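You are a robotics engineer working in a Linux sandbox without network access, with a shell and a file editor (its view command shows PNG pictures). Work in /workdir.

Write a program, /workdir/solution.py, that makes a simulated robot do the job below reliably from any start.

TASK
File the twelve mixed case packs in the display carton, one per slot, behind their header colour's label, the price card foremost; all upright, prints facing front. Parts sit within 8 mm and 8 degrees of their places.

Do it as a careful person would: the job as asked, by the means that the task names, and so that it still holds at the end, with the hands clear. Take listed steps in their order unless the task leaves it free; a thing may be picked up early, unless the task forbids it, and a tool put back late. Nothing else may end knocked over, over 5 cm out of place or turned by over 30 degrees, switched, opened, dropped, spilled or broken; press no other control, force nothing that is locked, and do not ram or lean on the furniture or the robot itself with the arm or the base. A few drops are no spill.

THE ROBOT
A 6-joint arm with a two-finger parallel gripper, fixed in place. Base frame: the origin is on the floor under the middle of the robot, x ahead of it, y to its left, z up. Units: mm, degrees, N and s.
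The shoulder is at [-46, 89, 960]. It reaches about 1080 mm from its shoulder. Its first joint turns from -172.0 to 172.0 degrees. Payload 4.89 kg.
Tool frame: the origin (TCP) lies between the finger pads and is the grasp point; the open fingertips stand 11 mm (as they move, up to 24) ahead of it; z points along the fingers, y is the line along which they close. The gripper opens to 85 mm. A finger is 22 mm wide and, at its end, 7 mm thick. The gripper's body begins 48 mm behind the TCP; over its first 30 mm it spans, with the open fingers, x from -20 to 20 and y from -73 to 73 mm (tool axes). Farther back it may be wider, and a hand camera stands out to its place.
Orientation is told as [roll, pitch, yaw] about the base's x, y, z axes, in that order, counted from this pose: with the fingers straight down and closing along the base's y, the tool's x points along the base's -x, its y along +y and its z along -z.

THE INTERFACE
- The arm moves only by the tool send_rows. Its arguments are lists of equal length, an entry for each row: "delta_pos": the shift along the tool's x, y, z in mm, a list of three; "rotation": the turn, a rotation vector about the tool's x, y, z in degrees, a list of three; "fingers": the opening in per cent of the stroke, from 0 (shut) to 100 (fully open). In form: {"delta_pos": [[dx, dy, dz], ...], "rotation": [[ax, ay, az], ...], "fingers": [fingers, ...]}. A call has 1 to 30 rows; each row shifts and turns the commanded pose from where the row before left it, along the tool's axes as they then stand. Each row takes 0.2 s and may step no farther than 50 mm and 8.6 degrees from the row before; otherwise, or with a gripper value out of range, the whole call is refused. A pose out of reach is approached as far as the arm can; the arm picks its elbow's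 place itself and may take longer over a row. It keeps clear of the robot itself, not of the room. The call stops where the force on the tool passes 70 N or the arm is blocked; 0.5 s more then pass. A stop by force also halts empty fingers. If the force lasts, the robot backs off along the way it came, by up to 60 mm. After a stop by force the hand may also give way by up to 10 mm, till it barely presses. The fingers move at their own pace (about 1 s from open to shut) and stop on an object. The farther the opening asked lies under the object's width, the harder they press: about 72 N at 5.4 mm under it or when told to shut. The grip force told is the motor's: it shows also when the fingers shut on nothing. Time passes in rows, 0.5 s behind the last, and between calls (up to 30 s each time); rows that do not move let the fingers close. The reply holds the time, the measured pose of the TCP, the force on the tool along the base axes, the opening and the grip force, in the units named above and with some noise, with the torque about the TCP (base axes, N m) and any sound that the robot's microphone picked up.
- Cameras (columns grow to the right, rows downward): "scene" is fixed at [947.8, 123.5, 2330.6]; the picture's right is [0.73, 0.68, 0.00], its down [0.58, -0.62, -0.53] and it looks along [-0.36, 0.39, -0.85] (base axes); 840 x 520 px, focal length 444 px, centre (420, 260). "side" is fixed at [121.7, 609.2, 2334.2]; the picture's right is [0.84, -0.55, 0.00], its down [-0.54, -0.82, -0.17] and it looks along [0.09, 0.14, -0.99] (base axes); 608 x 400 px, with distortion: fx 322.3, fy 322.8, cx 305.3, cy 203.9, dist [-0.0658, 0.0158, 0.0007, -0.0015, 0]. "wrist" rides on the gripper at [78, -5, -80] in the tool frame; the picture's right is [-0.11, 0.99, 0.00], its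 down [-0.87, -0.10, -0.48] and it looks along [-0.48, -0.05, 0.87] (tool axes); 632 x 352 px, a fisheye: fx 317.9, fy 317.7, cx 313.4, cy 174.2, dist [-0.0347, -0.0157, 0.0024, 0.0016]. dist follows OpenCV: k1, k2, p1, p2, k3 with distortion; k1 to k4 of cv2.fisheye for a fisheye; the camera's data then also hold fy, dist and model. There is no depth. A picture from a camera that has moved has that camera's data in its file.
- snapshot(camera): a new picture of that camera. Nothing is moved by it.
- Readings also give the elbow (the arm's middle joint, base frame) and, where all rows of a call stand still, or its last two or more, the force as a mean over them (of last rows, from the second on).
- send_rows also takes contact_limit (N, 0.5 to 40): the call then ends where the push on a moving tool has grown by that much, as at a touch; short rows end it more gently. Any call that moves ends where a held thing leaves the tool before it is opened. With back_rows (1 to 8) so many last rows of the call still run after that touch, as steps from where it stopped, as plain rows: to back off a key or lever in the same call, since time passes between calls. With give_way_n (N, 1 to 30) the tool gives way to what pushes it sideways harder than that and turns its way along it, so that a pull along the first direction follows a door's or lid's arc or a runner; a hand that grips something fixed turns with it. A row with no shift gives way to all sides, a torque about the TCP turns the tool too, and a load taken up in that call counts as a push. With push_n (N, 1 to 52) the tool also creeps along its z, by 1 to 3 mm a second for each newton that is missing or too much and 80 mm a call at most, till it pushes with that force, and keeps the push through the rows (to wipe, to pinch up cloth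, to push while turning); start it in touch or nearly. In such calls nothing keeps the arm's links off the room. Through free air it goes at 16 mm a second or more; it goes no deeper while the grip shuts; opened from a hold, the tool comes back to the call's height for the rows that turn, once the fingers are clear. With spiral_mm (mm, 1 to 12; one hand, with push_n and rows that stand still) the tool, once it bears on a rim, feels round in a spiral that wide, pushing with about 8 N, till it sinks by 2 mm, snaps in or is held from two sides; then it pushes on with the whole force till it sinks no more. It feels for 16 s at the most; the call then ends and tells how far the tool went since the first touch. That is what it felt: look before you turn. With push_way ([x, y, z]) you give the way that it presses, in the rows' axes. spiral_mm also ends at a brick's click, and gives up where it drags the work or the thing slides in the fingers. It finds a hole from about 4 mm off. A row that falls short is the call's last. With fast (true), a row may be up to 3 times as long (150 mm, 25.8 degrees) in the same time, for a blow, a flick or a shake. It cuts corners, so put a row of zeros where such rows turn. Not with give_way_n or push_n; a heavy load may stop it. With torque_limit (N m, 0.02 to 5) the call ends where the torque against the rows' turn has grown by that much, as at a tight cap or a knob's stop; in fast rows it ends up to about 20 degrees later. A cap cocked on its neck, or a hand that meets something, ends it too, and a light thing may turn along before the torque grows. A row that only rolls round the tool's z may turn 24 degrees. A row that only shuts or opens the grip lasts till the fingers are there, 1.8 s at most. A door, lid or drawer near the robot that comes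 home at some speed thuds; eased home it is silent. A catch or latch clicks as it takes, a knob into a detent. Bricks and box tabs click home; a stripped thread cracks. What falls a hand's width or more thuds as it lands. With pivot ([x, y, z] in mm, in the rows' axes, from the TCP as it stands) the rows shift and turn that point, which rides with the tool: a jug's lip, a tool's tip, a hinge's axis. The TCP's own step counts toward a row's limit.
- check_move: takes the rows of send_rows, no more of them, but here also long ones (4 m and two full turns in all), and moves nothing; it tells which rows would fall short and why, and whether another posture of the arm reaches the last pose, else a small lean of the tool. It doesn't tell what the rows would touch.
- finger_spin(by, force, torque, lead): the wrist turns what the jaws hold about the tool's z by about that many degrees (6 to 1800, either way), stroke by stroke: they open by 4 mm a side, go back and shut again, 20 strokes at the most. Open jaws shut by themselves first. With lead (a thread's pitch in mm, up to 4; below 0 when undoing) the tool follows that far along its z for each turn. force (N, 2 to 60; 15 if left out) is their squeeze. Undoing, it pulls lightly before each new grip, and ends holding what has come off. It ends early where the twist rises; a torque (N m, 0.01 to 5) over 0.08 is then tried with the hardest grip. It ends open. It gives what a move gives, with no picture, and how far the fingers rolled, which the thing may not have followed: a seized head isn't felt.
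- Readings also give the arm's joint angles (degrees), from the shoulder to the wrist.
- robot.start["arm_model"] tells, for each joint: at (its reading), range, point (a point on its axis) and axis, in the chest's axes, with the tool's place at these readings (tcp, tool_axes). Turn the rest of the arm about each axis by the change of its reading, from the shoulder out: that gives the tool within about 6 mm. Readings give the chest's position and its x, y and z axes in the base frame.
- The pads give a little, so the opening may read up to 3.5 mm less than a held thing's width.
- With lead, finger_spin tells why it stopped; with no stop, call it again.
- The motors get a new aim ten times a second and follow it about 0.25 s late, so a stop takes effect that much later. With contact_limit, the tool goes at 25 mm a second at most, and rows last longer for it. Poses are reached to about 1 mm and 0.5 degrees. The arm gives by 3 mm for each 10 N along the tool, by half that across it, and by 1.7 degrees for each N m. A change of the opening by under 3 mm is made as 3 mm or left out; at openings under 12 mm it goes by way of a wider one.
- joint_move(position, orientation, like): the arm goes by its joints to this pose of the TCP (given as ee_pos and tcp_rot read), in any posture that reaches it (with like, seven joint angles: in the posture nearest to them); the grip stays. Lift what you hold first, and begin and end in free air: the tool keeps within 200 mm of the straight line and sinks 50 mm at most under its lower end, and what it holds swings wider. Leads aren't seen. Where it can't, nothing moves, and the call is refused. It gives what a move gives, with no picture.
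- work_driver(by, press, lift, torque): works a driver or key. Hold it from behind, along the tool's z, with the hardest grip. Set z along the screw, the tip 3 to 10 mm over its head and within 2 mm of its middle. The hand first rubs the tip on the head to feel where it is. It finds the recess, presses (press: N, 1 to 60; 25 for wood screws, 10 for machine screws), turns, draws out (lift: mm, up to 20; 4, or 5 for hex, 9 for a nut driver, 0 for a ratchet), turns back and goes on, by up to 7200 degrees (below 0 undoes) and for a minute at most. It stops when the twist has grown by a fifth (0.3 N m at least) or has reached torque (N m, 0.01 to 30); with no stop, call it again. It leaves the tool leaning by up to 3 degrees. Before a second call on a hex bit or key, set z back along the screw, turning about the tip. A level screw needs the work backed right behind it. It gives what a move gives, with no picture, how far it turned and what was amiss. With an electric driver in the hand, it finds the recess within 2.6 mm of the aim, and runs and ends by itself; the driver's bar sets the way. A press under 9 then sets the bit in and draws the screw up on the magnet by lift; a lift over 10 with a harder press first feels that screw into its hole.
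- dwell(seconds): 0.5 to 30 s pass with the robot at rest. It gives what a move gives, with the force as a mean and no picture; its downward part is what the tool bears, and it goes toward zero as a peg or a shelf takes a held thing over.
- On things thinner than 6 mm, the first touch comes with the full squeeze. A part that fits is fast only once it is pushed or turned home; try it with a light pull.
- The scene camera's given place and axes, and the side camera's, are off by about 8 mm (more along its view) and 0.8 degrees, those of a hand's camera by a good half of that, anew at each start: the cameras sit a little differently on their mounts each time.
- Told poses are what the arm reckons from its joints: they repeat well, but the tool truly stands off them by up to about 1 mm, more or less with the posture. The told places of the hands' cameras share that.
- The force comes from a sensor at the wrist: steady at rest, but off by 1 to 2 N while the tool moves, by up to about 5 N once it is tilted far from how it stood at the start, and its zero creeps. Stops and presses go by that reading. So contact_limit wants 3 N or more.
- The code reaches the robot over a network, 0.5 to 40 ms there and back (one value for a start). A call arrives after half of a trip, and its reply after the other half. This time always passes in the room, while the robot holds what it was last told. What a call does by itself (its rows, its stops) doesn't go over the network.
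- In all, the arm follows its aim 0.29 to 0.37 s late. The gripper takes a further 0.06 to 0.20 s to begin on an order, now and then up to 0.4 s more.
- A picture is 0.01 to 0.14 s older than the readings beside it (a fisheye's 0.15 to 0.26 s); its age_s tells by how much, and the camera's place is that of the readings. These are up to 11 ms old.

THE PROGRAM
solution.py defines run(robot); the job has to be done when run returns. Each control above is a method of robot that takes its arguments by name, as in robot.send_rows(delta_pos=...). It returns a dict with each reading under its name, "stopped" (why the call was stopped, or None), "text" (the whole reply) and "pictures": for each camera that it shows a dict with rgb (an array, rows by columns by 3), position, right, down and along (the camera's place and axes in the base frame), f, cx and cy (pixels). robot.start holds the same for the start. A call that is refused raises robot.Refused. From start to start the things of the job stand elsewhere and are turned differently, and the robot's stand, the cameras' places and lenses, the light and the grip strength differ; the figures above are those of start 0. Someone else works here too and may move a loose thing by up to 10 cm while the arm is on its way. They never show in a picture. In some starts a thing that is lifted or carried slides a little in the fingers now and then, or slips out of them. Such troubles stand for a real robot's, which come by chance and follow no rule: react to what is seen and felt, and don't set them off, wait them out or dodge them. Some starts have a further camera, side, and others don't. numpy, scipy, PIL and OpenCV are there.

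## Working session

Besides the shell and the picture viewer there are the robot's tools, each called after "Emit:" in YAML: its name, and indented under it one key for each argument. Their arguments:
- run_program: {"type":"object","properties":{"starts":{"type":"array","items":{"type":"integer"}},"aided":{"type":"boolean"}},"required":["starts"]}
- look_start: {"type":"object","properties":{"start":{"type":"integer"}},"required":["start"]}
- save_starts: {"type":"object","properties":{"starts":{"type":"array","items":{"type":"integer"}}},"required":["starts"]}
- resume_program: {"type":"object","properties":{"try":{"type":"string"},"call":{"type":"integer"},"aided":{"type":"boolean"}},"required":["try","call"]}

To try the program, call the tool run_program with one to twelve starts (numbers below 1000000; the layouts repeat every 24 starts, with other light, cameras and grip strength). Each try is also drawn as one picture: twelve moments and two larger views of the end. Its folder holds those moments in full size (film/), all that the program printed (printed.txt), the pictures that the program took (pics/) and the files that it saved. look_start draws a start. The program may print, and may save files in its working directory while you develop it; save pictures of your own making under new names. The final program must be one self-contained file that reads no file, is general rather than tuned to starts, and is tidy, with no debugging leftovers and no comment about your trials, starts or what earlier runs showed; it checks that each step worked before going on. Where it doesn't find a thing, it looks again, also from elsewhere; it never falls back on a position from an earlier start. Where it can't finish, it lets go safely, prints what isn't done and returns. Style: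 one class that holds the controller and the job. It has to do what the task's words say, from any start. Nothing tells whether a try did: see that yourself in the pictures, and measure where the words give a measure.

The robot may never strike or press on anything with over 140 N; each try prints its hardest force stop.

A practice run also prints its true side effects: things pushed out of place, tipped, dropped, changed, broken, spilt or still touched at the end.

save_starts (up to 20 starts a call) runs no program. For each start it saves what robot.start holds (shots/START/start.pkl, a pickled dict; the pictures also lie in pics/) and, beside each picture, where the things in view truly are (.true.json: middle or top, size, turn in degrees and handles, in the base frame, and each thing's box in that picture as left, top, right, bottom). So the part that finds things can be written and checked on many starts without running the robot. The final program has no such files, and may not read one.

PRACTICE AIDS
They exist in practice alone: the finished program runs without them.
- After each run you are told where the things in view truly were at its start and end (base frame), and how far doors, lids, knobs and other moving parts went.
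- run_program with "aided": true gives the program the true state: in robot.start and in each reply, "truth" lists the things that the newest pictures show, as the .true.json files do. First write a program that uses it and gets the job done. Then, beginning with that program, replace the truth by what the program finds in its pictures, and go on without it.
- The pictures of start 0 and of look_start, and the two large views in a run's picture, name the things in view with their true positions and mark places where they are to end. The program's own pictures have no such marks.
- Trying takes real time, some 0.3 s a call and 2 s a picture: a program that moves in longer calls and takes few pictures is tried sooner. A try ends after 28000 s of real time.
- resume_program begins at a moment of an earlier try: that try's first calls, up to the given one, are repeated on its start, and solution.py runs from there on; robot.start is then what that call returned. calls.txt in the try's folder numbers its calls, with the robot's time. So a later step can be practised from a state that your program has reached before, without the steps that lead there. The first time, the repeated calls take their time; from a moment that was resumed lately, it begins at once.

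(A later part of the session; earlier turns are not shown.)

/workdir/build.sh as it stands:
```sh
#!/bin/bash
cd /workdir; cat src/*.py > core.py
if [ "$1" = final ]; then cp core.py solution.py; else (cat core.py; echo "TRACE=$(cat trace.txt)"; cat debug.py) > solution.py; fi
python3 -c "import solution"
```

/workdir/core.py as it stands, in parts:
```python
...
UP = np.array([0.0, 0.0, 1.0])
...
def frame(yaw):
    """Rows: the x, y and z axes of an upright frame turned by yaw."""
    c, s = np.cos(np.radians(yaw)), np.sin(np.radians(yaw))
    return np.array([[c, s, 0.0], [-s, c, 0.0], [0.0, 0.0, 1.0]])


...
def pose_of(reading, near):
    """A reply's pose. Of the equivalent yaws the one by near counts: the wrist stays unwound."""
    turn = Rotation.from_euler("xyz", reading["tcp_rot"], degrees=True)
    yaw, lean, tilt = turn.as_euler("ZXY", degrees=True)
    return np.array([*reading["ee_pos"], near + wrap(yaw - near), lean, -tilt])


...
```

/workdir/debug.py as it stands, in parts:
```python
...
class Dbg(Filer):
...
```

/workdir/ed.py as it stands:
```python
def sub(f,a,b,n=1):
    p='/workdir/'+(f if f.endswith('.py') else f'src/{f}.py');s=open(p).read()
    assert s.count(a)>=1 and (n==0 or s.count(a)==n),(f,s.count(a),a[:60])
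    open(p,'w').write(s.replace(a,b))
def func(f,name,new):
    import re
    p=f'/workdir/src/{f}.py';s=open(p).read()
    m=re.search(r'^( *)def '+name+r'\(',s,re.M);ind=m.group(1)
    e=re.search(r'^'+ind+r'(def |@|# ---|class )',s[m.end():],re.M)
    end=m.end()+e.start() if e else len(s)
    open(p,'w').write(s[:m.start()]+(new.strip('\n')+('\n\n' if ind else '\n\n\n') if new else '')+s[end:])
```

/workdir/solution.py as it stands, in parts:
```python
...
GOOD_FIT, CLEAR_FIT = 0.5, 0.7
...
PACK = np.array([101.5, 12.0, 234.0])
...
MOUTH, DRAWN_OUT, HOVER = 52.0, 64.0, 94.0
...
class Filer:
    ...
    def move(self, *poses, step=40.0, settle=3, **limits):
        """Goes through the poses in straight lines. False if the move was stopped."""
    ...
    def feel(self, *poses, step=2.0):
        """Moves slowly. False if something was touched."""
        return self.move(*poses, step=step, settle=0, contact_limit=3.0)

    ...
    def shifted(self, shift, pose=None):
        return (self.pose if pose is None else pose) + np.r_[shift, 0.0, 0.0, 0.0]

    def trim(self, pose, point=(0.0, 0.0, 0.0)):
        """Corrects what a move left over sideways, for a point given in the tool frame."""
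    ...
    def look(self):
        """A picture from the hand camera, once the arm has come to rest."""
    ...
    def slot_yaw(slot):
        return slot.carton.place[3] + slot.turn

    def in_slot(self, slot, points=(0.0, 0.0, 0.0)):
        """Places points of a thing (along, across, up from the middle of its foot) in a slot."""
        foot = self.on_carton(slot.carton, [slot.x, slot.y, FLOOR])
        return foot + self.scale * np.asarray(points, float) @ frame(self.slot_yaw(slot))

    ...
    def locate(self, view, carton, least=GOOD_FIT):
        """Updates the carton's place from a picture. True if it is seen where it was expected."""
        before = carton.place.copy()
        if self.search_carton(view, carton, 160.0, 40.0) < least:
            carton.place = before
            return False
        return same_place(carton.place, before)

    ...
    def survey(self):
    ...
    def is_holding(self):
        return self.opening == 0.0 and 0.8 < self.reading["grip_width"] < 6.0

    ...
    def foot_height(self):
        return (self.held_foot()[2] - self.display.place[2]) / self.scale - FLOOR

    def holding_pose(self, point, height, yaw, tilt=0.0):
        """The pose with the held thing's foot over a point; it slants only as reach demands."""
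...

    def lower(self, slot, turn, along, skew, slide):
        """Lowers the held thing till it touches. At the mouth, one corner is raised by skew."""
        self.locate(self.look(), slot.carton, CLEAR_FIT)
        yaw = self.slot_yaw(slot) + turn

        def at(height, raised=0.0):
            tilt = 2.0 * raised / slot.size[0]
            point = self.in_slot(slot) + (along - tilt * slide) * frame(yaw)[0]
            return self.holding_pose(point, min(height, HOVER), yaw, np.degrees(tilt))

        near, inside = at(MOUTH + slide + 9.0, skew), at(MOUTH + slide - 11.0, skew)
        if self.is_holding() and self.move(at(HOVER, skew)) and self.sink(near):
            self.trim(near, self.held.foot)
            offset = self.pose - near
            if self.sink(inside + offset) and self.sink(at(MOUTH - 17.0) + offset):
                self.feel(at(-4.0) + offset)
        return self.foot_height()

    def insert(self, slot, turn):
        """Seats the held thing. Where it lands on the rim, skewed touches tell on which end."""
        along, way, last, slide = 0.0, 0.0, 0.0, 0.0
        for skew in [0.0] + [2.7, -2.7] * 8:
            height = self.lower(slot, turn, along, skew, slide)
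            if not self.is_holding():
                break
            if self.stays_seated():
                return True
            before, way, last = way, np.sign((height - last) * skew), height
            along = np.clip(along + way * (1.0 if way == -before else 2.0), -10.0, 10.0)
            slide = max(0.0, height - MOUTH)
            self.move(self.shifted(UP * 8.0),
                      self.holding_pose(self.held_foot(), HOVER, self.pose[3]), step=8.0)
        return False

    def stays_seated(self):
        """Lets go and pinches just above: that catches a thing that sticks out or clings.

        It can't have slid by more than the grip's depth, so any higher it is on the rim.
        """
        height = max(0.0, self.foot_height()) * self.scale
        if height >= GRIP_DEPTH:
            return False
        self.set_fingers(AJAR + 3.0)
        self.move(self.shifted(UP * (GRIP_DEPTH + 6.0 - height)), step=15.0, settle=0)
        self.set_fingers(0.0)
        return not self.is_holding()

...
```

View /workdir/tmp/m.png

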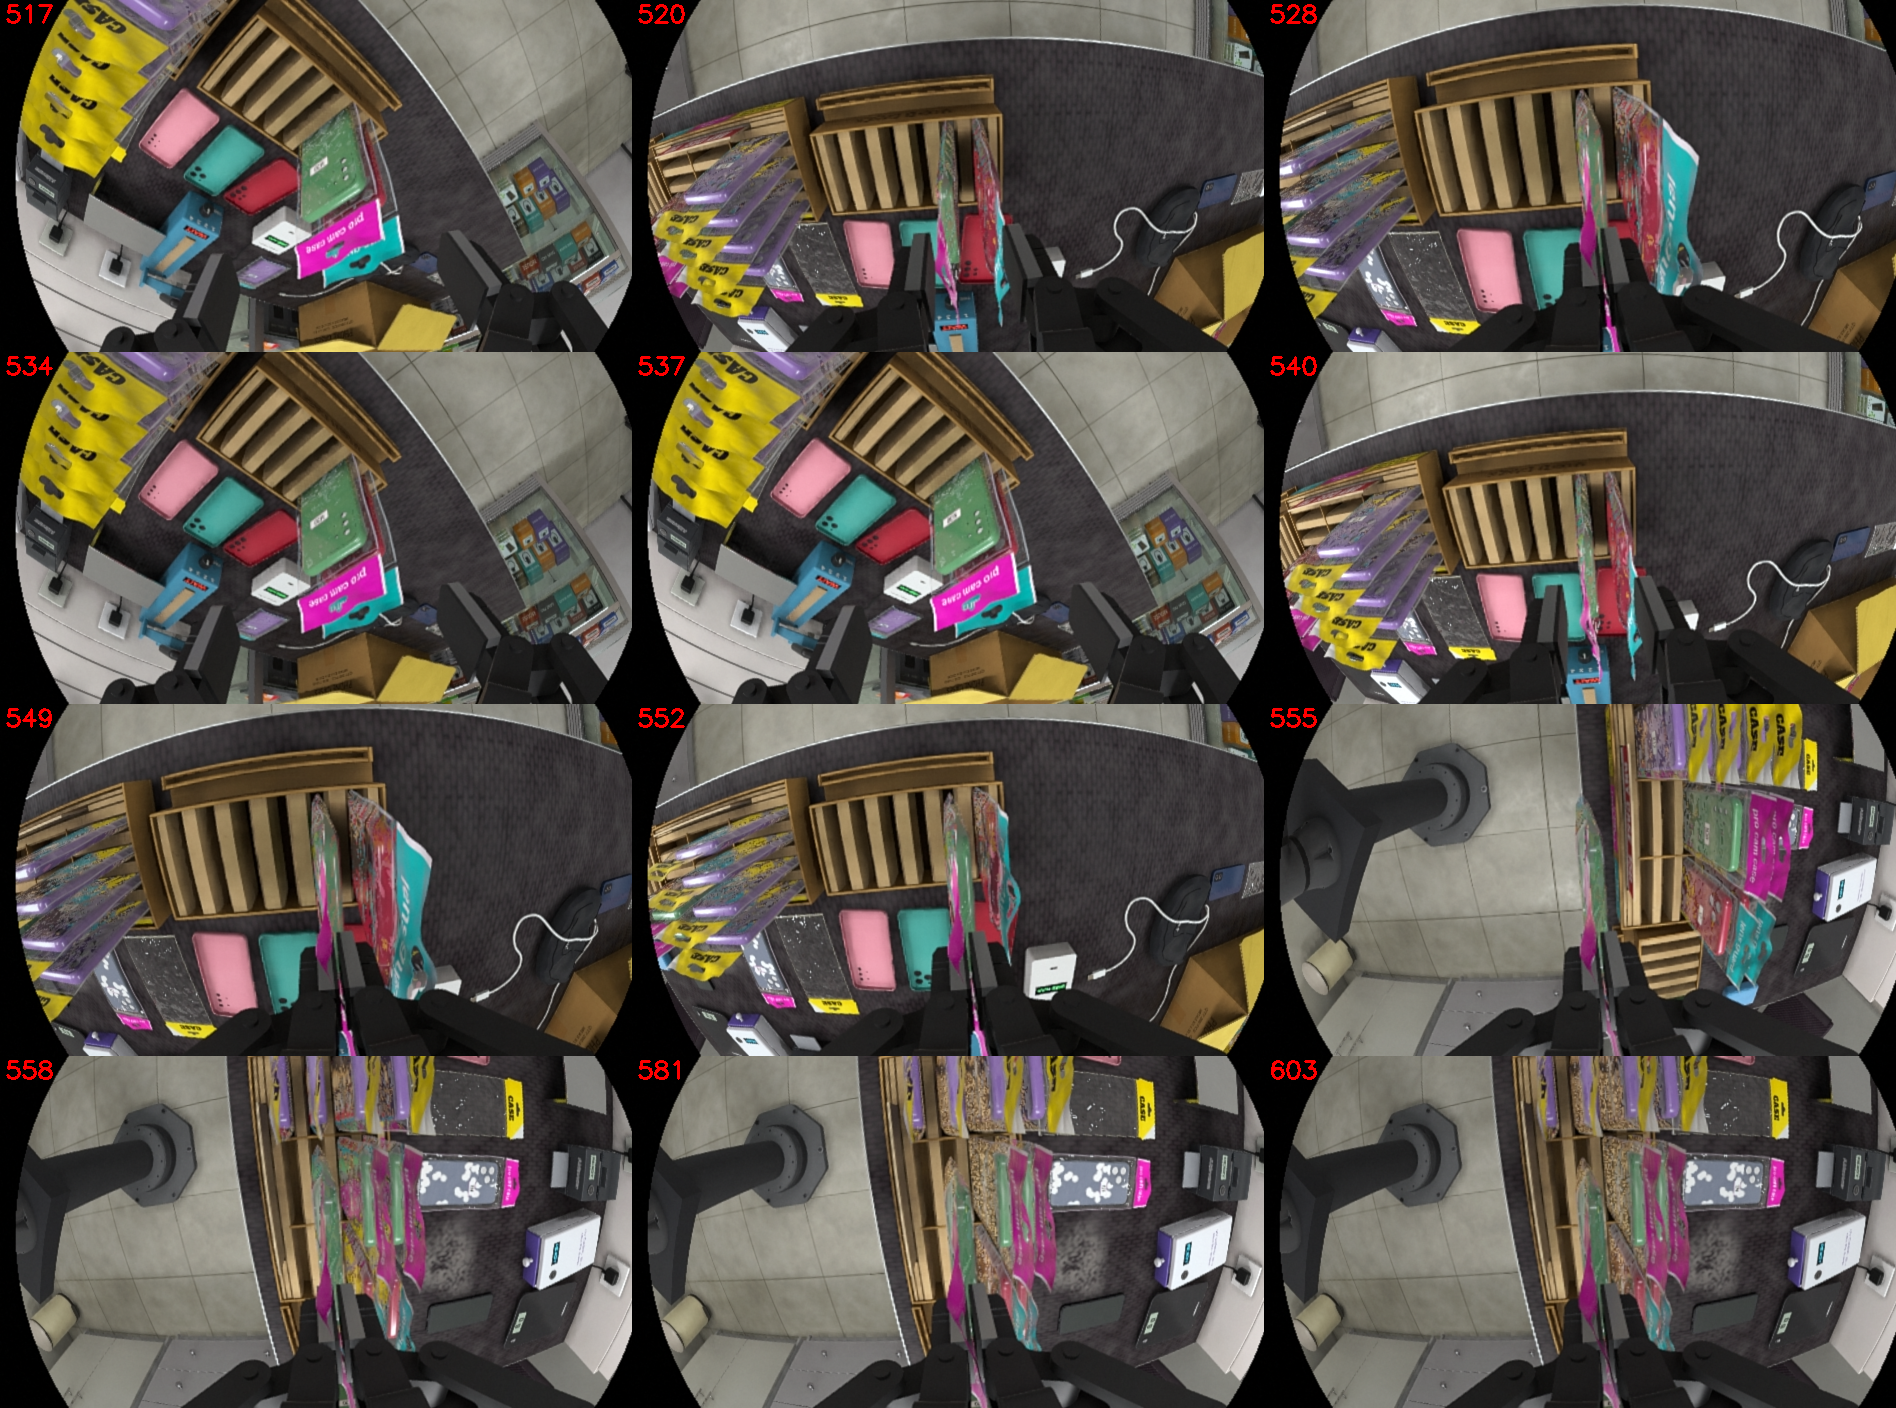

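```bash
cd /workdir && sed -n 495,550p runs/051_start900079/calls.txt | tr '\n' ';'; echo; cat debug.py; cat trace.txt; cat mkexp.py; cat x3.py
```

```text
495 881.6 s snapshot;496 883.2 s send_rows;497 884.2 s dwell;498 884.3 s snapshot;499 888.9 s send_rows;500 890.0 s dwell;501 890.0 s snapshot;502 893.2 s send_rows;503 894.2 s dwell;504 894.2 s snapshot;505 896.0 s send_rows;506 902.7 s send_rows;507 907.9 s send_rows;508 909.2 s send_rows;509 910.4 s send_rows;510 914.6 s send_rows;511 916.5 s send_rows;512 918.8 s send_rows;513 920.6 s send_rows;514 925.7 s send_rows;515 926.4 s send_rows;516 928.2 s send_rows;517 930.4 s send_rows;518 932.2 s send_rows;519 934.4 s send_rows;520 936.2 s send_rows;521 938.5 s send_rows;522 940.3 s send_rows;523 942.7 s send_rows;524 945.8 s send_rows;525 946.8 s dwell;526 946.8 s snapshot;527 948.6 s send_rows;528 952.6 s send_rows;529 954.5 s send_rows;530 961.1 s send_rows;531 964.4 s send_rows;532 965.6 s send_rows;533 966.9 s send_rows;534 973.5 s send_rows;535 974.6 s send_rows;536 976.4 s send_rows;537 978.3 s send_rows;538 980.4 s send_rows;539 982.3 s send_rows;540 984.4 s send_rows;541 986.2 s send_rows;542 988.4 s send_rows;543 990.3 s send_rows;544 992.8 s send_rows;545 995.8 s send_rows;546 996.8 s dwell;547 996.9 s snapshot;548 998.6 s send_rows;549 1005.2 s send_rows;550 1010.3 s send_rows;

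# ======== development wrapper ========
import pickle, sys, copy, time as _time, traceback
np.set_printoptions(precision=2, suppress=True, linewidth=200)
class Dbg(Filer):
    def __init__(s, robot):
        s.log=open('log.txt','w'); s.recs=[]; s.truth=robot.start.get('truth',[]); s.ncall=0; s.flags=[]
        class P:
            def __getattr__(_, n):
                f=getattr(robot,n)
                if n in('start','Refused'): return f
                def g(**k):
                    r=f(**k); s.ncall+=1; s.hook(n,k,r); return r
                return g
        super().__init__(P())
    def say(s,*a): print(*a,file=s.log,flush=True)
    def where(s):
        return '>'.join(f.name for f in traceback.extract_stack()[:-1] if hasattr(Filer,f.name) and f.name not in('run','move','look','view_of','send','feel'))
    def hook(s,n,k,r):
        if 'truth' in r: s.truth=r['truth']
        if n=='snapshot':
            st={a:b for a,b in s.__dict__.items() if a in('pose','mount_error','bloom','scale','display','deliveries','held','opening')}
            st=copy.deepcopy(st,{id(getattr(s.held,'view',s)):None}); st['reading']={a:b for a,b in s.reading.items() if a not in('pictures','truth')}
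            s.recs.append(dict(tag=s.where(),pictures=r['pictures'],truth=r.get('truth'),state=st,call=s.ncall))
            s.say(f'#{s.ncall} pic {len(s.recs)-1}',s.where())
            if s.held is not None and s.truth:
                R=tool_axes(s.pose); h=s.held; mid=h.foot+h.axes[2]*h.size[2]*s.scale/2
                T=[t for t in s.truth if ('topped case' if h.size[2]>100 else 'price') in t['name']]
                if T:
                    t=min(T,key=lambda t:np.linalg.norm(t['centre']-s.pose[:3]-R@mid))
                    e=h.axes@((t['centre']-s.pose[:3])@R-mid)
                    s.say('   held err',e.round(1),'tilt',t['tilt'],'yaw',round(wrap(t['yaw']-s.pose[3])))
                    if np.abs(e[:2]).max()>2.5: s.flags.append(f'held#{s.ncall}')
        elif 'ee_pos' in r and n!='dwell':
            known=('time','mean force','ee_pos','tcp_rot','wrist_force','ft_torque','grip_width','grasp_force','joint angles','elbow','chest position','chest axes',"joints allow a turn about the tool's z of")
            ex=[l[:70 if 'as much' in l else 200] for l in r['text'].split('\n') if l.split(':')[0] not in known]
            if any('as much' not in l and 'so far' not in l for l in ex): s.flags.append(f'text#{s.ncall}')
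            s.say(f'  #{s.ncall} mv',s.where().split('>')[-1],r['time'],r['ee_pos'],r['tcp_rot'],r['wrist_force'],r['grip_width'],ex or '')
    def close_on(s,slot):
        r=super().close_on(slot); s.say('   grip',s.reading['grip_width'],s.reading['grasp_force'],'tilt',round(s.pose[5]))
        if r and s.truth: s.robot.snapshot(camera='wrist')
        if not r: s.flags.append(f'close#{s.ncall}')
        return r
    def lower(s,slot,turn,along,skew,slide):
        h=super().lower(slot,turn,along,skew,slide); s.say('   LOWER',(slot.x,slot.y),'along',along,'skew',skew,'h',round(h,1))
        if h>9: s.flags.append(f'h{h:.0f}#{s.ncall}')
        return h
    def header_overlap(s):
        r=super().header_overlap(); s.say('   OVERLAP',round(float(r),2)); return r
    def draw_out(s):
        r=super().draw_out(); s.say('   DRAW',r)
        return r
    def straddle(s,*a):
        r=super().straddle(*a)
        if not r: s.flags.append(f'straddle#{s.ncall}')
        return r
    def stays_seated(s):
        r=super().stays_seated()
        if not r: s.flags.append(f'cling#{s.ncall}')
        return r
    def target_for(s,*a):
        r=super().target_for(*a)
        if r.parked: s.flags.append(f'park#{s.ncall}')
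        return r
    def find_lost(s):
        s.flags.append(f'LOST#{s.ncall}'); return super().find_lost()
    def inspect(s,slot):
        r=super().inspect(slot); s.say('   -> inspect',(slot.x,slot.y),r)
        if r is None and 'survey' not in s.where(): s.flags.append(f'NONE#{s.ncall}')
        if s.ncall>1100: raise KeyError('too long')
        return r
    def cerr(s,c):
        T=[t for t in s.truth if t['name']==c.name and np.hypot(*(t['centre']-c.place[:3])[:2])<250]
        if not T: return ''
        t=T[0]; return 'err',np.r_[frame(c.place[3])@(c.place[:3]-[*t['centre'][:2],t['foot_top_z'][0]]),c.place[3]-t['yaw']].round(1)
    def fit_carton(s,v,c,*a):
        q=super().fit_carton(v,c,*a); s.qs=getattr(s,'qs',[])+[(round(q,2),c.place.copy())]; return q
    def search_carton(s,v,c,*a,**k):
        b=c.place.copy(); n=len(getattr(s,'qs',[])); q=super().search_carton(v,c,*a,**k); s.say('   search',c.name[:3],round(q,2),'moved',(c.place-b).round(1),*s.cerr(c),'2nd',max([0]+[x for x,p in s.qs[n:] if abs(p-c.place).max()>5])); return q
    def locate(s,v,c,*a,**k):
        s.qs=[]; b=c.place.copy(); ok=super().locate(v,c,*a,**k)
        if not ok and 'survey' not in s.where(): s.flags.append(f'locate#{s.ncall}')
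        return ok
    def calibrate(s):
        r=super().calibrate(); s.say('CAL',bool(r),s.mount_error,s.scale,s.display.place,*s.cerr(s.display),[t['size'] for t in s.truth if 'display' in t['name']],[round(float(np.median(abs(s.misfit(s.match_edges(v,s.display,1.5))))),2) for v in r or []]); return r
    def colour_shares(s,*a,**k):
        r=super().colour_shares(*a,**k); s.say('   shares',s.where().split('>')[-3:-2],{a:round(float(b),2) for a,b in r.items()}); return r
    def face_colours(s,v,slot,*a):
        rgb=super().face_colours(v,slot,*a); h,sa,_=s.hsv(rgb)
        T=[t for t in s.truth if np.linalg.norm(np.array(t.get('centre',0))-s.in_slot(slot,UP*slot.size[2]/2))<12]
        tr=round(abs(wrap(T[0]['yaw']-s.slot_yaw(slot)))) if T else None
        s.say('   face',*(('card',np.mean((np.abs(wrap(h)) < 16.0) & (sa > 0.35)).round(2)) if slot is slot.carton.card else ('pack',np.mean((sa > 0.2) & ~s.is_cardboard(rgb)).round(2))),len(rgb),'true',tr); return rgb
def _trace(name):
    def f(s,*a,**k):
        r=getattr(Filer,name)(s,*a,**k); s.say('   ->',name,[(x.x,x.y,x.kind) for x in a if hasattr(x,'full')],r if not isinstance(r,SimpleNamespace) else 'obj'); return r
    setattr(Dbg,name,f)
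for _n in TRACE:
    if hasattr(Filer,_n): _trace(_n)
def verdict(d):
    d.truth=sum((d.robot.snapshot(camera=c).get('truth') or [] for c in ('scene',)),[])
    if not d.truth or d.display is None: return ''
    D=d.display.place; bad=[]; used=set(); worst=0
    for t in d.truth:
        if 'topped case' in t['name'] or 'price' in t['name']:
            S=[s for s in d.display.slots if s.kind in t['name']]
            s=min(S,key=lambda s:np.linalg.norm(d.in_slot(s,UP*s.size[2]/2)-t['centre']))
            e=np.linalg.norm(d.in_slot(s,UP*s.size[2]/2)-t['centre'])
            if e>7 or abs(wrap(t['yaw']-D[3]))>6 or t['tilt']>6 or id(s) in used: bad.append((t['name'][:5],round(e),round(wrap(t['yaw']-D[3])),t['tilt']))
            else: used.add(id(s)); worst=max(worst,e)
    return f'VERDICT {"OK" if len(used)==13 else "BAD"} {len(used)} worst {worst:.1f} {bad[:4]}'
def run(robot):
    d=Dbg(robot); v=''
    try:
        d.run(); v=verdict(d)
    except Exception:
        v=traceback.format_exc(); d.say(v); v=v[-150:]
        d.robot.dwell(seconds=1)
        for c in ('wrist','scene','side'): d.robot.snapshot(camera=c)
    d.say(v,d.flags); print(v,d.flags[:12])
    pickle.dump(dict(start=robot.start,recs=d.recs),open('recs.pkl','wb'))
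['likely_bearing','grasp','carry','insert']"""mkexp.py RUN PIC EXPFILE : solution.py = core+debug+state of that picture+experiment(d)"""
import sys,pickle,base64,subprocess,zlib
subprocess.run('./build.sh')
D=pickle.load(open(f'runs/{sys.argv[1]}/recs.pkl','rb')); rec=D['recs'][int(sys.argv[2])]
st=dict(D['start']); st['pictures']={'wrist':{k:v for k,v in st['pictures']['wrist'].items() if k!='rgb'}}
blob=base64.b64encode(zlib.compress(pickle.dumps((st,rec['state'])))).decode()
open('solution.py','a').write(f'''
import base64,zlib
ST,STATE=pickle.loads(zlib.decompress(base64.b64decode("{blob}")))
{open(sys.argv[3]).read()}
def run(robot):
    class Q:
        start=ST
        def __getattr__(s,n): return getattr(robot,n)
    d=Dbg(Q()); d.__dict__.update(STATE); d.display.edges=display_edges()
    for c in d.deliveries: c.edges=delivery_edges()
    v=''
    try: experiment(d); v=verdict(d)
    except Exception: v=traceback.format_exc(); d.say(v); v=v[-200:]
    print(v,d.flags[:12])
    pickle.dump(dict(start=ST,recs=d.recs),open('recs.pkl','wb'))
''')
print('resume at call',rec['call'],rec['tag'])
def experiment(d):
    d.reading=d.robot.dwell(seconds=.5); d.pose=pose_of(d.reading,d.pose[3])
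    slot=[s for s in d.display.slots if (s.x,s.y)==(108,23.5)][0]
    for along in (-1,-2,-4,5):
        H=[]
        for skew in (0,2.7,-2.7,2.7,-2.7):
            H.append(round(float(d.lower(slot,0.0,along,skew,0.0)),1))
            d.move(d.shifted(UP * 8.0), d.holding_pose(d.held_foot(), HOVER, d.pose[3]), step=8.0)
        print(along,H)
    print(d.insert(slot,0.0)); d.release()
```

```bash
cd /workdir && cat > probe2.py <<'EOF'

np.set_printoptions(precision=2, suppress=True, linewidth=200)
def run(robot):
    r=robot.dwell(seconds=1); pose=pose_of(r,-46.)
    def tr(r):
        p=pose_of(r,-46.); T=robot.snapshot(camera='wrist')['truth']
        t=min([t for t in T if 'pink' in t['name']],key=lambda t:np.linalg.norm(t['centre']-p[:3]+UP*110))
        D=[t for t in T if 'display' in t['name']]
        R=frame(p[3])
        return 'rel',R@(t['centre']-p[:3]),'tilt',t['tilt'],'indisp',(frame(D[0]['yaw'])@(np.array(t['centre'])-D[0]['centre']) if D else None)
    print(pose,r['grip_width'],r['grasp_force'],r['wrist_force'],r['ft_torque'],*tr(r)); print(r['text'])
    print([t for t in robot.snapshot(camera='wrist')['truth'] if 'pink' in t['name'] or 'display' in t['name']])
    for k in range(14):
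        r=robot.send_rows(delta_pos=[[0,0,.7]]*3+[[0,0,0]]*4,rotation=[[0,0,0]]*7,fingers=[0]*7)
        R=frame(pose[3])
        print(k,r['ee_pos'][2],R@r['wrist_force'],R@r['ft_torque'],r.get('mean force'),*tr(r))
EOF
cat core.py probe2.py > solution.py
```

```text
(no output)
```

Emit:
resume_program:
  try: "051_start900079"
  call: 509
  aided: true

```text
start 900079: the program ran to its end; ended at 941 s after 31 calls; force stops 0; side effects: filed b6 is still touched; picture: runs/052_start900079/film.png
truly, at the start (base frame, mm): yellow-topped case pack middle [822.0, 232.0, 890.0], turned -134.0 degrees; teal-topped case pack middle [412.0, 672.0, 890.0], turned 43.0 degrees; pink-topped case pack middle [769.0, 283.0, 890.0], turned -134.0 degrees; pink-topped case pack middle [742.0, 309.0, 890.0], turned -134.0 degrees; yellow-topped case pack middle [361.0, 726.0, 890.0], turned 43.0 degrees; teal-topped case pack middle [437.0, 646.0, 890.0], turned 43.0 degrees; pink-topped case pack middle [849.0, 207.0, 890.0], turned -134.0 degrees; yellow-topped case pack middle [387.0, 699.0, 890.0], turned 43.0 degrees; teal-topped case pack middle [311.0, 779.0, 890.0], turned 43.0 degrees; yellow-topped case pack middle [796.0, 257.0, 890.0], turned -134.0 degrees; teal-topped case pack middle [875.0, 181.0, 890.0], turned -134.0 degrees; pink-topped case pack middle [336.0, 752.0, 890.0], turned 43.0 degrees; price card middle [749.0, 177.0, 812.0], turned -44.0 degrees; delivery carton middle [798.0, 228.0, 789.0], turned -44.0 degrees
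truly, at the end (base frame, mm): yellow-topped case pack middle [525.0, 573.0, 890.0], turned -47.0 degrees; teal-topped case pack middle [688.0, 401.0, 890.0], turned -46.0 degrees; pink-topped case pack middle [607.0, 488.0, 890.0], turned -46.0 degrees; pink-topped case pack middle [628.0, 507.0, 890.0], turned -46.0 degrees; yellow-topped case pack middle [478.0, 525.0, 890.0], turned -46.0 degrees; teal-topped case pack middle [709.0, 420.0, 890.0], turned -47.0 degrees; pink-topped case pack middle [849.0, 207.0, 890.0], turned -134.0 degrees; yellow-topped case pack middle [500.0, 547.0, 890.0], turned -46.0 degrees; teal-topped case pack middle [311.0, 778.0, 890.0], turned 43.0 degrees; yellow-topped case pack middle [551.0, 596.0, 890.0], turned -46.0 degrees; teal-topped case pack middle [875.0, 181.0, 890.0], turned -134.0 degrees; pink-topped case pack middle [581.0, 460.0, 942.0], turned -47.0 degrees; price card middle [534.0, 418.0, 812.0], turned -46.0 degrees; display carton middle [586.0, 467.0, 788.0], turned -46.0 degrees; packed phone case middle [783.0, 617.0, 763.0], turned -49.0 degrees; empty yellow-topped sleeve middle [686.0, 708.0, 759.0]
ed case pack', 'centre': [627.0, 508.0, 890.0], 'size': [110.0, 13.0, 254.0], 'yaw': -46.0, 'tilt': 1, 'foot_top_z': [763.0, 1018.0]}, {'name': 'pink-topped case pack', 'centre': [849.0, 207.0, 890.0], 'size': [110.0, 13.0, 254.0], 'yaw': -134.0, 'tilt': 2, 'foot_top_z': [763.0, 1018.0]}, {'name': 'pink-topped case pack', 'centre': [581.0, 460.0, 955.0], 'size': [110.0, 13.0, 254.0], 'yaw': -47.0, 'tilt': 0, 'foot_top_z': [828.0, 1082.0]}, {'name': 'display carton', 'centre': [585.0, 467.0, 789.0], 'size': [357.0, 173.0, 62.0], 'yaw': -46.0, 'tilt': 0, 'foot_top_z': [758.0, 819.0]}]
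0 1067.3 [ 0.63  0.09 -1.6 ] [-0.02  0.08  0.02] [0.63, -0.32, -1.43] rel [   0.69    0.73 -114.3 ] tilt 0 indisp [  2.26  -7.74 164.  ]
1 1065.8 [ 0.77  0.24 -0.4 ] [-0.06  0.1   0.02] [0.68, -0.11, -0.58] rel [   0.9     0.66 -114.8 ] tilt 0 indisp [  2.26  -7.74 162.  ]
2 1063.6 [ 0.76  0.52 -1.2 ] [-0.09  0.1   0.02] [0.78, -0.35, -0.98] rel [   0.69    0.45 -114.6 ] tilt 0 indisp [  2.26  -7.74 160.  ]
3 1061.4 [ 0.41  0.44 -1.2 ] [-0.07  0.04  0.02] [0.72, -0.08, -1.14] rel [   0.62    0.65 -114.4 ] tilt 0 indisp [  2.26  -7.74 158.  ]
4 1059.5 [ 0.68  0.87 -1.5 ] [-0.14  0.09  0.03] [0.87, -0.04, -1.33] rel [   0.55    0.58 -114.5 ] tilt 0 indisp [  2.26  -7.74 156.  ]
5 1058.4 [0.21 0.22 1.3 ] [-0.06  0.03  0.02] [0.32, 0.16, 1.32] rel [   0.97    0.74 -114.4 ] tilt 0 indisp [  2.26  -7.74 155.  ]
6 1058.2 [-0.58  0.41  5.2 ] [-0.12 -0.02  0.01] [-0.1, 0.68, 5.34] rel [   1.39    0.75 -114.2 ] tilt 0 indisp [  2.26  -7.74 156.  ]
7 1058.0 [-2.05  0.01  9.5 ] [-0.12 -0.12  0.01] [-0.97, 1.35, 9.46] rel [   1.47    0.68 -114.  ] tilt 0 indisp [  2.26  -7.74 156.  ]
8 1057.6 [-2.55  0.21 13.6 ] [-0.17 -0.12  0.01] [-1.19, 1.82, 13.1] rel [   2.47    0.29 -113.6 ] tilt 0 indisp [  2.98  -8.43 156.  ]
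9 1057.3 [-3.04 -0.02 17.4 ] [-0.17 -0.2   0.  ] [-2.14, 1.9, 17.47] rel [   2.75    0.15 -114.3 ] tilt 1 indisp [  2.98  -8.43 155.  ]
10 1057.1 [-3.74 -0.46 21.  ] [-0.17 -0.13 -0.01] [-2.82, 2.46, 21.14] rel [   2.69    0.08 -114.1 ] tilt 1 indisp [  2.98  -8.43 155.  ]
11 1057.1 [-4.86 -0.64 24.6 ] [-0.17 -0.1  -0.01] [-3.65, 3.18, 24.79] rel [   3.11    0.23 -114.1 ] tilt 1 indisp [  2.98  -8.43 155.  ]
12 1056.5 [-5.5  -0.45 26.9 ] [-0.21 -0.08 -0.01] [-4.18, 3.59, 26.59] rel [   2.95    0.65 -113.5 ] tilt 1 indisp [  2.26  -7.74 155.  ]
13 1055.9 [-7.12 -0.71 30.2 ] [-0.23 -0.03 -0.02] [-5.3, 4.8, 30.46] rel [   3.95    0.4  -113.9 ] tilt 2 indisp [  1.56  -8.46 154.  ]
```

```bash
cd /workdir && cat > probe2.py <<'EOF'

np.set_printoptions(precision=2, suppress=True, linewidth=200)
def run(robot):
    r=robot.start; pose=pose_of(r,-46.)
    def tr(r):
        p=pose_of(r,-46.); T=robot.snapshot(camera='wrist')['truth']
        t=min([t for t in T if 'pink' in t['name']],key=lambda t:np.linalg.norm(t['centre']-p[:3]+UP*110))
        D=[t for t in T if 'display' in t['name']]
        R=frame(p[3])
        return 'rel',R@(t['centre']-p[:3]),'tilt',t['tilt'],t['foot_top_z'],'indisp',(frame(D[0]['yaw'])@(np.array(t['centre'])-D[0]['centre']) if D else None),D[0]['centre']
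    print(pose,r['grip_width'],r['grasp_force'],r['wrist_force'],r['ft_torque'],r['stopped'],r['text'][-300:],*tr(r))
    r=robot.dwell(seconds=1); print(r['mean force'],r['ft_torque'])
EOF
cat core.py probe2.py > solution.py; head -c 900 runs/052_start900079/printed.txt
```

```text
[ 580.2  460.1 1069.2  -46.7    0.1   -0.2] 1.9 15.2 [0.5, -0.1, -1.5] [-0.01, 0.07, 0.01] rel [   0.62    0.51 -114.2 ] tilt 0 indisp [  2.26  -7.74 166.  ]
time: 912.0
ee_pos: [580.2, 460.1, 1069.2]
tcp_rot: [0.1, 0.2, -46.7]
wrist_force: [0.5, -0.1, -1.5]
mean force: [0.52, -0.27, -1.35]
ft_torque: [-0.01, 0.07, 0.01]
grip_width: 1.9
grasp_force: 15.2
joint angles: [30.3, 26.5, 0.0, 67.7, 94.4, 89.8, 77.0]
elbow: [220.0, 102.0, 1339.9]
chest position: [0.1, -0.1, 960.0]
chest axes: [[1.0, 0.0, 0.0], [0.0, 1.0, 0.0], [0.0, 0.0, 1.0]]
[{'name': 'pink-topped case pack', 'centre': [606.0, 488.0, 890.0], 'size': [110.0, 13.0, 254.0], 'yaw': -46.0, 'tilt': 2, 'foot_top_z': [763.0, 1018.0]}, {'name': 'pink-topped case pack', 'centre': [627.0, 508.0, 890.0], 'size': [110.0, 13.0, 254.0], 'yaw': -46.0, 'tilt': 1, 'foot_top_z': [763.0, 1018.0]}, {'name': 'pink-topped case pack', 'centre': [849.
```

Emit:
resume_program:
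  try: "051_start900079"
  call: 514
  aided: true

```text
start 900079: the program ran to its end; ended at 927 s after 2 calls; force stops 0; side effects: filed b6 is still touched; picture: runs/053_start900079/film.png
truly, at the start (base frame, mm): yellow-topped case pack middle [822.0, 232.0, 890.0], turned -134.0 degrees; teal-topped case pack middle [412.0, 672.0, 890.0], turned 43.0 degrees; pink-topped case pack middle [769.0, 283.0, 890.0], turned -134.0 degrees; pink-topped case pack middle [742.0, 309.0, 890.0], turned -134.0 degrees; yellow-topped case pack middle [361.0, 726.0, 890.0], turned 43.0 degrees; teal-topped case pack middle [437.0, 646.0, 890.0], turned 43.0 degrees; pink-topped case pack middle [849.0, 207.0, 890.0], turned -134.0 degrees; yellow-topped case pack middle [387.0, 699.0, 890.0], turned 43.0 degrees; teal-topped case pack middle [311.0, 779.0, 890.0], turned 43.0 degrees; yellow-topped case pack middle [796.0, 257.0, 890.0], turned -134.0 degrees; teal-topped case pack middle [875.0, 181.0, 890.0], turned -134.0 degrees; pink-topped case pack middle [336.0, 752.0, 890.0], turned 43.0 degrees; price card middle [749.0, 177.0, 812.0], turned -44.0 degrees; delivery carton middle [798.0, 228.0, 789.0], turned -44.0 degrees
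truly, at the end (base frame, mm): yellow-topped case pack middle [526.0, 575.0, 890.0], turned -46.0 degrees; teal-topped case pack middle [689.0, 404.0, 890.0], turned -46.0 degrees; pink-topped case pack middle [608.0, 490.0, 890.0], turned -46.0 degrees; pink-topped case pack middle [627.0, 508.0, 890.0], turned -46.0 degrees; yellow-topped case pack middle [477.0, 526.0, 890.0], turned -46.0 degrees; teal-topped case pack middle [706.0, 420.0, 890.0], turned -46.0 degrees; pink-topped case pack middle [849.0, 207.0, 890.0], turned -134.0 degrees; yellow-topped case pack middle [502.0, 550.0, 890.0], turned -46.0 degrees; teal-topped case pack middle [311.0, 778.0, 890.0], turned 43.0 degrees; yellow-topped case pack middle [552.0, 598.0, 890.0], turned -46.0 degrees; teal-topped case pack middle [875.0, 181.0, 890.0], turned -134.0 degrees; pink-topped case pack middle [583.0, 455.0, 941.0], turned -47.0 degrees; price card middle [534.0, 419.0, 812.0], turned -46.0 degrees; display carton middle [586.0, 466.0, 788.0], turned -46.0 degrees; packed phone case middle [783.0, 617.0, 763.0], turned -49.0 degrees; empty yellow-topped sleeve middle [686.0, 708.0, 759.0]
[ 579.6  460.1 1049.   -46.7    0.1    0.1] 1.9 15.4 [0.2, 1.5, 4.7] [-0.2, 0.04, 0.02] None 4, 0.02]
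grip_width: 1.9
grasp_force: 15.4
joint angles: [30.4, 26.8, 0.0, 70.3, 97.2, 90.0, 77.1]
elbow: [222.2, 102.9, 1339.0]
joints allow a turn about the tool's z of: [90.0, -250.0]
chest position: [-0.1, -0.2, 960.0]
chest axes: [[1.0, 0.0, 0.0002], [0.0, 1.0, 0.0001], [-0.0002, -0.0001, 1.0]] rel [   5.32   -0.34 -108.  ] tilt 4 [811.0, 1072.0] indisp [  5.11  -9.1  152.  ] [586.0, 466.0, 789.0]
[-0.07, 0.32, 5.89] [-0.09, 0.05, 0.01]
```

Emit:
resume_program:
  try: "051_start900079"
  call: 513
  aided: true

```text
start 900079: the program ran to its end; ended at 922 s after 2 calls; force stops 0; side effects: filed b6 is still touched; picture: runs/054_start900079/film.png
truly, at the start (base frame, mm): yellow-topped case pack middle [822.0, 232.0, 890.0], turned -134.0 degrees; teal-topped case pack middle [412.0, 672.0, 890.0], turned 43.0 degrees; pink-topped case pack middle [769.0, 283.0, 890.0], turned -134.0 degrees; pink-topped case pack middle [742.0, 309.0, 890.0], turned -134.0 degrees; yellow-topped case pack middle [361.0, 726.0, 890.0], turned 43.0 degrees; teal-topped case pack middle [437.0, 646.0, 890.0], turned 43.0 degrees; pink-topped case pack middle [849.0, 207.0, 890.0], turned -134.0 degrees; yellow-topped case pack middle [387.0, 699.0, 890.0], turned 43.0 degrees; teal-topped case pack middle [311.0, 779.0, 890.0], turned 43.0 degrees; yellow-topped case pack middle [796.0, 257.0, 890.0], turned -134.0 degrees; teal-topped case pack middle [875.0, 181.0, 890.0], turned -134.0 degrees; pink-topped case pack middle [336.0, 752.0, 890.0], turned 43.0 degrees; price card middle [749.0, 177.0, 812.0], turned -44.0 degrees; delivery carton middle [798.0, 228.0, 789.0], turned -44.0 degrees
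truly, at the end (base frame, mm): yellow-topped case pack middle [525.0, 573.0, 890.0], turned -47.0 degrees; teal-topped case pack middle [687.0, 401.0, 890.0], turned -46.0 degrees; pink-topped case pack middle [606.0, 488.0, 890.0], turned -46.0 degrees; pink-topped case pack middle [627.0, 508.0, 890.0], turned -46.0 degrees; yellow-topped case pack middle [478.0, 526.0, 890.0], turned -46.0 degrees; teal-topped case pack middle [708.0, 421.0, 890.0], turned -46.0 degrees; pink-topped case pack middle [849.0, 207.0, 890.0], turned -134.0 degrees; yellow-topped case pack middle [500.0, 548.0, 890.0], turned -46.0 degrees; teal-topped case pack middle [311.0, 778.0, 890.0], turned 43.0 degrees; yellow-topped case pack middle [551.0, 596.0, 890.0], turned -46.0 degrees; teal-topped case pack middle [875.0, 181.0, 890.0], turned -134.0 degrees; pink-topped case pack middle [581.0, 460.0, 948.0], turned -47.0 degrees; price card middle [534.0, 419.0, 812.0], turned -46.0 degrees; display carton middle [585.0, 467.0, 789.0], turned -46.0 degrees; packed phone case middle [783.0, 617.0, 763.0], turned -49.0 degrees; empty yellow-topped sleeve middle [686.0, 708.0, 759.0]
[ 580.2  460.2 1062.4  -46.7    0.1   -0.2] 1.9 15.1 [0.9, 0.2, -1.2] [-0.05, 0.13, 0.02] None ue: [-0.05, 0.13, 0.02]
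grip_width: 1.9
grasp_force: 15.1
joint angles: [30.3, 26.6, 0.0, 68.6, 95.3, 89.8, 77.0]
elbow: [221.2, 101.9, 1340.0]
joints allow a turn about the tool's z of: [90.0, -250.0]
chest position: [0.1, -0.1, 960.0]
chest axes: [[1.0, 0.0, 0.0], [0.0, 1.0, 0.0], [0.0, 0.0, 1.0]] rel [   0.69    0.45 -114.4 ] tilt 0 [821.0, 1076.0] indisp [  2.26  -7.74 159.  ] [585.0, 467.0, 789.0]
[0.75, -0.01, -1.13] [0.0, 0.09, 0.02]
```

```bash
cd /workdir && cat > probe2.py <<'EOF'

np.set_printoptions(precision=2, suppress=True, linewidth=200)
def run(robot):
    r=robot.start; pose=pose_of(r,-46.)
    def tr(r):
        p=pose_of(r,-46.); T=robot.snapshot(camera='wrist')['truth']
        t=min([t for t in T if 'pink' in t['name']],key=lambda t:np.linalg.norm(t['centre']-p[:3]+UP*110))
        R=frame(p[3])
        return 'rel',R@(t['centre']-p[:3]),'tilt',t['tilt']
    for n in (10,4,4,4):
        r=robot.send_rows(delta_pos=[[0,0,.68]]*n,rotation=[[0,0,0]]*n,fingers=[0]*n,contact_limit=1.46)
        print(r['time'],r['ee_pos'][2],r['wrist_force'],r['grip_width'],r['grasp_force'],r['stopped'],*tr(r))
EOF
cat core.py probe2.py > solution.py
```

```text
(no output)
```

Emit:
resume_program:
  try: "051_start900079"
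  call: 513
  aided: true

```text
start 900079: the program ran to its end; ended at 927 s after 8 calls; force stops 0; side effects: filed b6 is still touched; picture: runs/055_start900079/film.png
truly, at the start (base frame, mm): yellow-topped case pack middle [822.0, 232.0, 890.0], turned -134.0 degrees; teal-topped case pack middle [412.0, 672.0, 890.0], turned 43.0 degrees; pink-topped case pack middle [769.0, 283.0, 890.0], turned -134.0 degrees; pink-topped case pack middle [742.0, 309.0, 890.0], turned -134.0 degrees; yellow-topped case pack middle [361.0, 726.0, 890.0], turned 43.0 degrees; teal-topped case pack middle [437.0, 646.0, 890.0], turned 43.0 degrees; pink-topped case pack middle [849.0, 207.0, 890.0], turned -134.0 degrees; yellow-topped case pack middle [387.0, 699.0, 890.0], turned 43.0 degrees; teal-topped case pack middle [311.0, 779.0, 890.0], turned 43.0 degrees; yellow-topped case pack middle [796.0, 257.0, 890.0], turned -134.0 degrees; teal-topped case pack middle [875.0, 181.0, 890.0], turned -134.0 degrees; pink-topped case pack middle [336.0, 752.0, 890.0], turned 43.0 degrees; price card middle [749.0, 177.0, 812.0], turned -44.0 degrees; delivery carton middle [798.0, 228.0, 789.0], turned -44.0 degrees
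truly, at the end (base frame, mm): yellow-topped case pack middle [526.0, 575.0, 890.0], turned -46.0 degrees; teal-topped case pack middle [689.0, 404.0, 890.0], turned -46.0 degrees; pink-topped case pack middle [607.0, 490.0, 890.0], turned -46.0 degrees; pink-topped case pack middle [626.0, 508.0, 890.0], turned -46.0 degrees; yellow-topped case pack middle [477.0, 526.0, 890.0], turned -46.0 degrees; teal-topped case pack middle [707.0, 419.0, 890.0], turned -46.0 degrees; pink-topped case pack middle [849.0, 207.0, 890.0], turned -134.0 degrees; yellow-topped case pack middle [502.0, 550.0, 890.0], turned -46.0 degrees; teal-topped case pack middle [311.0, 778.0, 890.0], turned 43.0 degrees; yellow-topped case pack middle [552.0, 598.0, 890.0], turned -46.0 degrees; teal-topped case pack middle [875.0, 181.0, 890.0], turned -134.0 degrees; pink-topped case pack middle [583.0, 457.0, 942.0], turned -47.0 degrees; price card middle [534.0, 419.0, 812.0], turned -46.0 degrees; display carton middle [586.0, 467.0, 789.0], turned -46.0 degrees; packed phone case middle [783.0, 617.0, 763.0], turned -49.0 degrees; empty yellow-topped sleeve middle [686.0, 708.0, 759.0]
923.3 1057.2 [0.0, 0.4, 4.1] 1.9 15.4 None rel [   1.99   -0.22 -113.2 ] tilt 1
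924.8 1054.4 [1.0, 0.7, 2.8] 1.9 15.4 None rel [   3.13   -0.61 -111.4 ] tilt 2
926.2 1051.9 [0.2, 0.7, 3.9] 1.9 15.5 None rel [   4.95    0.01 -109.9 ] tilt 3
927.2 1050.9 [0.4, 0.1, 2.2] 1.9 15.2 stopped in row 2: the force on the tool changed by as much as was asked; the commanded pose now lies on the row's line, as far along as the tool got rel [   4.86    0.64 -108.9 ] tilt 3
```

```bash
cd /workdir && python3 - <<'EOF'
import glob,re,numpy as np
d=[];S=[]
for f in sorted(glob.glob('runs/*/log.txt')):
    prev=None
    for l in open(f):
        m=re.match(r'\s+#\d+ mv (\w+) [\d.]+ \[(.*?)\] \[(.*?)\] \[(.*?)\] ([\d.-]+)(.*)',l)
        if not m: continue
        fz=float(m[4].split(',')[2]); z=float(m[2].split(',')[2])
        if m[1]=='sink' and prev and z<prev[1]-1:
            (S if 'as much' in m[6] else d).append(fz-prev[0])
        prev=(fz,z)
d=np.array(d);S=np.array(S)
print(len(d),d.mean().round(2),d.std().round(2),np.sort(d)[-15:].round(1)); print(len(S),np.percentile(S,[5,25,50,75,95]).round(1))
H=[float(l.split()[-1]) for f in glob.glob('runs/0[2-4]*/log.txt') for l in open(f) if 'LOWER' in l]
H=np.array(H); print(len(H),np.percentile(H[H<9],[0,1,25,50,75,99,100]).round(1),np.sort(H[H>=9]).round(0)[::4])
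L=[l.split() for l in open('runs/051_start900079/calls.txt')]
t=[float(l[1]) for l in L]
print(' '.join(('\n' if L[i][-1]=='snapshot' else f'{t[i]-t[i-1]:.1f}') for i in range(504,800) if L[i][-1]!='dwell'))
EOF
```

```text
1364 0.08 0.36 [0.9 1.  1.  1.  1.  1.  1.  1.  1.1 1.1 1.1 1.1 1.1 1.2 1.2]
559 [-0.8  0.   0.4  0.9  1.3]
348 [-1.2 -0.7  0.   0.2  0.6  7.6  8.5] [10. 24. 39. 43. 47. 49. 49. 51. 52. 53. 53. 54. 55. 55. 56. 57. 58. 60.
 75. 85.]
1.8 6.7 5.2 1.3 1.2 4.2 1.9 2.3 1.8 5.1 0.7 1.8 2.2 1.8 2.2 1.8 2.3 1.8 2.4 3.1 
 1.8 4.0 1.9 6.6 3.3 1.2 1.3 6.6 1.1 1.8 1.9 2.1 1.9 2.1 1.8 2.2 1.9 2.5 3.0 
 1.7 6.6 5.1 1.2 1.3 6.4 1.9 2.3 1.8 2.4 3.1 
 1.8 6.7 5.0 1.3 6.6 1.1 2.5 1.9 2.2 1.8 2.2 1.9 2.2 3.0 
 1.8 6.6 5.3 1.2 1.3 6.4 1.8 2.2 1.8 2.5 3.1 
 1.8 6.7 4.8 1.3 1.2 1.3 6.7 1.0 3.2 2.0 1.1 1.9 2.0 1.8 2.3 1.9 2.2 2.8 
 1.8 6.7 5.0 1.3 1.2 5.7 1.9 2.4 1.9 2.1 2.9 
 1.8 6.4 1.8 6.7 0.8 1.3 6.7 1.0 1.2 1.8 2.1 1.8 2.0 1.8 2.1 1.9 2.3 1.9 2.2 2.9 
 1.8 6.6 5.1 1.2 5.3 1.9 2.4 1.9 2.1 2.9 
 1.8 4.5 1.9 6.7 2.6 1.3 1.2 6.7 1.1 1.2 1.8 2.2 1.8 2.2 1.8 2.2 1.9 2.0 3.1 
 1.9 6.6 5.1 1.2 5.6 1.8 2.6 1.8 2.2 2.8 
 1.8 6.6 5.3 1.2 5.2 1.9 3.6 1.4 1.9 2.2 1.9 2.3 1.8 2.2 1.8 2.3 1.8 2.2 3.0 
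 1.8 6.7 3.4 1.8 4.1 1.2 5.6 1.9 2.2 1.9 2.1 2.9 
 1.8 6.7 5.0 1.3 6.6 1.1 1.5 1.9 2.3 1.8 2.3 1.8 2.2 1.8 2.2 1.8 2.3 1.8 2.3 1.9 2.3 3.0 
 1.8 6.7 2.3 1.8 4.9 1.2 5.8 1.9 2.2 1.8 2.2 2.9 
 1.8 2.5 1.9 6.6 4.7 1.2 1.3 6.6 1.1 1.5 1.9 2.2 1.9 2.0 1.9 2.2 1.8 2.3 1.9 2.4 3.0 
 1.9 6.6 5.1 5.9 1.9 2.5 1.8 2.2 2.9 4.6 
 3.4 
```

```bash
cd /workdir && cat ed.py; ls src; python3 - <<'EOF'
from ed import *
import glob,os
def where(name):
    return [os.path.basename(f)[:-3] for f in glob.glob('src/*.py') if f'def {name}(' in open(f).read()][0]
func(where('sink'),'sink','''    def creep(self, goal, limit):
        """Moves very slowly. False if that is stopped, or if something pushes back at its end."""
        push = self.reading["wrist_force"][2]
        arrived = self.move(goal, step=0.7, settle=0, contact_limit=limit)
        return arrived and self.reading["wrist_force"][2] < push + 2.0

    def sink(self, goal):
        """Moves down so gently that a touch won't shift the held thing. False if it touched.

        The force is noisy at this level, so a touch counts when felt thrice at the same height.
        """
        felt, stages = [], [goal]
        for limit in np.arange(1.3, 3.0, 0.08):
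            if all(self.creep(stage, float(limit)) for stage in stages):
                return True
            felt = felt[-2:] + [self.pose[2]]
            repeated = len(felt) == 3 and np.ptp(felt) < 1.8 and np.diff(felt).max() < 0.5
            if repeated or not self.is_holding():
                break
            stages = [self.shifted(-UP * 3.0), goal]
            self.move(self.shifted(UP * 7.0), self.shifted(UP * 4.0), step=2.0, settle=0)
        return False
''')
w=where('lower')
func(w,'lower','''    def lower(self, slot, turn, along, skew, slide):
        """Lowers the held thing till it touches. At the mouth, one corner is raised by skew.

        The hand swings the foot along the slot, which also undoes a turn between the pads.
        """
        self.locate(self.look(), slot.carton, CLEAR_FIT)
        yaw = self.slot_yaw(slot) + turn

        def at(height, raised=0.0):
            tilt = 2.0 * raised / slot.size[0] + along / PACK[2]
            point = self.in_slot(slot) + (along - tilt * slide) * frame(yaw)[0]
            return self.holding_pose(point, min(height, HOVER), yaw, np.degrees(tilt))

        low, high = sorted((MOUTH, MOUTH + slide))
        near, inside = at(high + 9.0, skew), at(MOUTH + slide - 11.0, skew)
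        if self.is_holding() and self.move(at(HOVER, skew)) and self.sink(near):
            self.trim(near, self.held.foot)
            offset = self.pose - near
            if self.sink(inside + offset) and self.sink(at(low - 17.0) + offset):
                self.feel(at(-4.0) + offset)
        return self.foot_height()
''')
sub(w,'[2.7, -2.7] * 8','[2.7, -2.7] * 14')
sub(w,'-10.0, 10.0)','-30.0, 30.0)')
sub(w,'slide = max(0.0, height - MOUTH)','slide = height - MOUTH if height > MOUTH / 2 else 0.0')
sub(w,'height = max(0.0, self.foot_height()) * self.scale','height = self.foot_height() * self.scale')
EOF
./build.sh final; diff good_v5.py solution.py | grep -c '^>'
cat > probe2.py <<'EOF'

def run(robot):
    d=Dbg(robot); d.survey(); d.robot.snapshot(camera='wrist')
    pickle.dump(dict(start=robot.start,recs=d.recs[-1:]),open('recs.pkl','wb'))
EOF
./build.sh; cat probe2.py >> solution.py
```

```text
def sub(f,a,b,n=1):
    p='/workdir/'+(f if f.endswith('.py') else f'src/{f}.py');s=open(p).read()
    assert s.count(a)>=1 and (n==0 or s.count(a)==n),(f,s.count(a),a[:60])
    open(p,'w').write(s.replace(a,b))
def func(f,name,new):
    import re
    p=f'/workdir/src/{f}.py';s=open(p).read()
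    m=re.search(r'^( *)def '+name+r'\(',s,re.M);ind=m.group(1)
    e=re.search(r'^'+ind+r'(def |@|# ---|class )',s[m.end():],re.M)
    end=m.end()+e.start() if e else len(s)
    open(p,'w').write(s[:m.start()]+(new.strip('\n')+('\n\n' if ind else '\n\n\n') if new else '')+s[end:])
a_head.py
b_arm.py
c_cam.py
d_carton.py
e_survey.py
f_job.py
z_end.py
21
```

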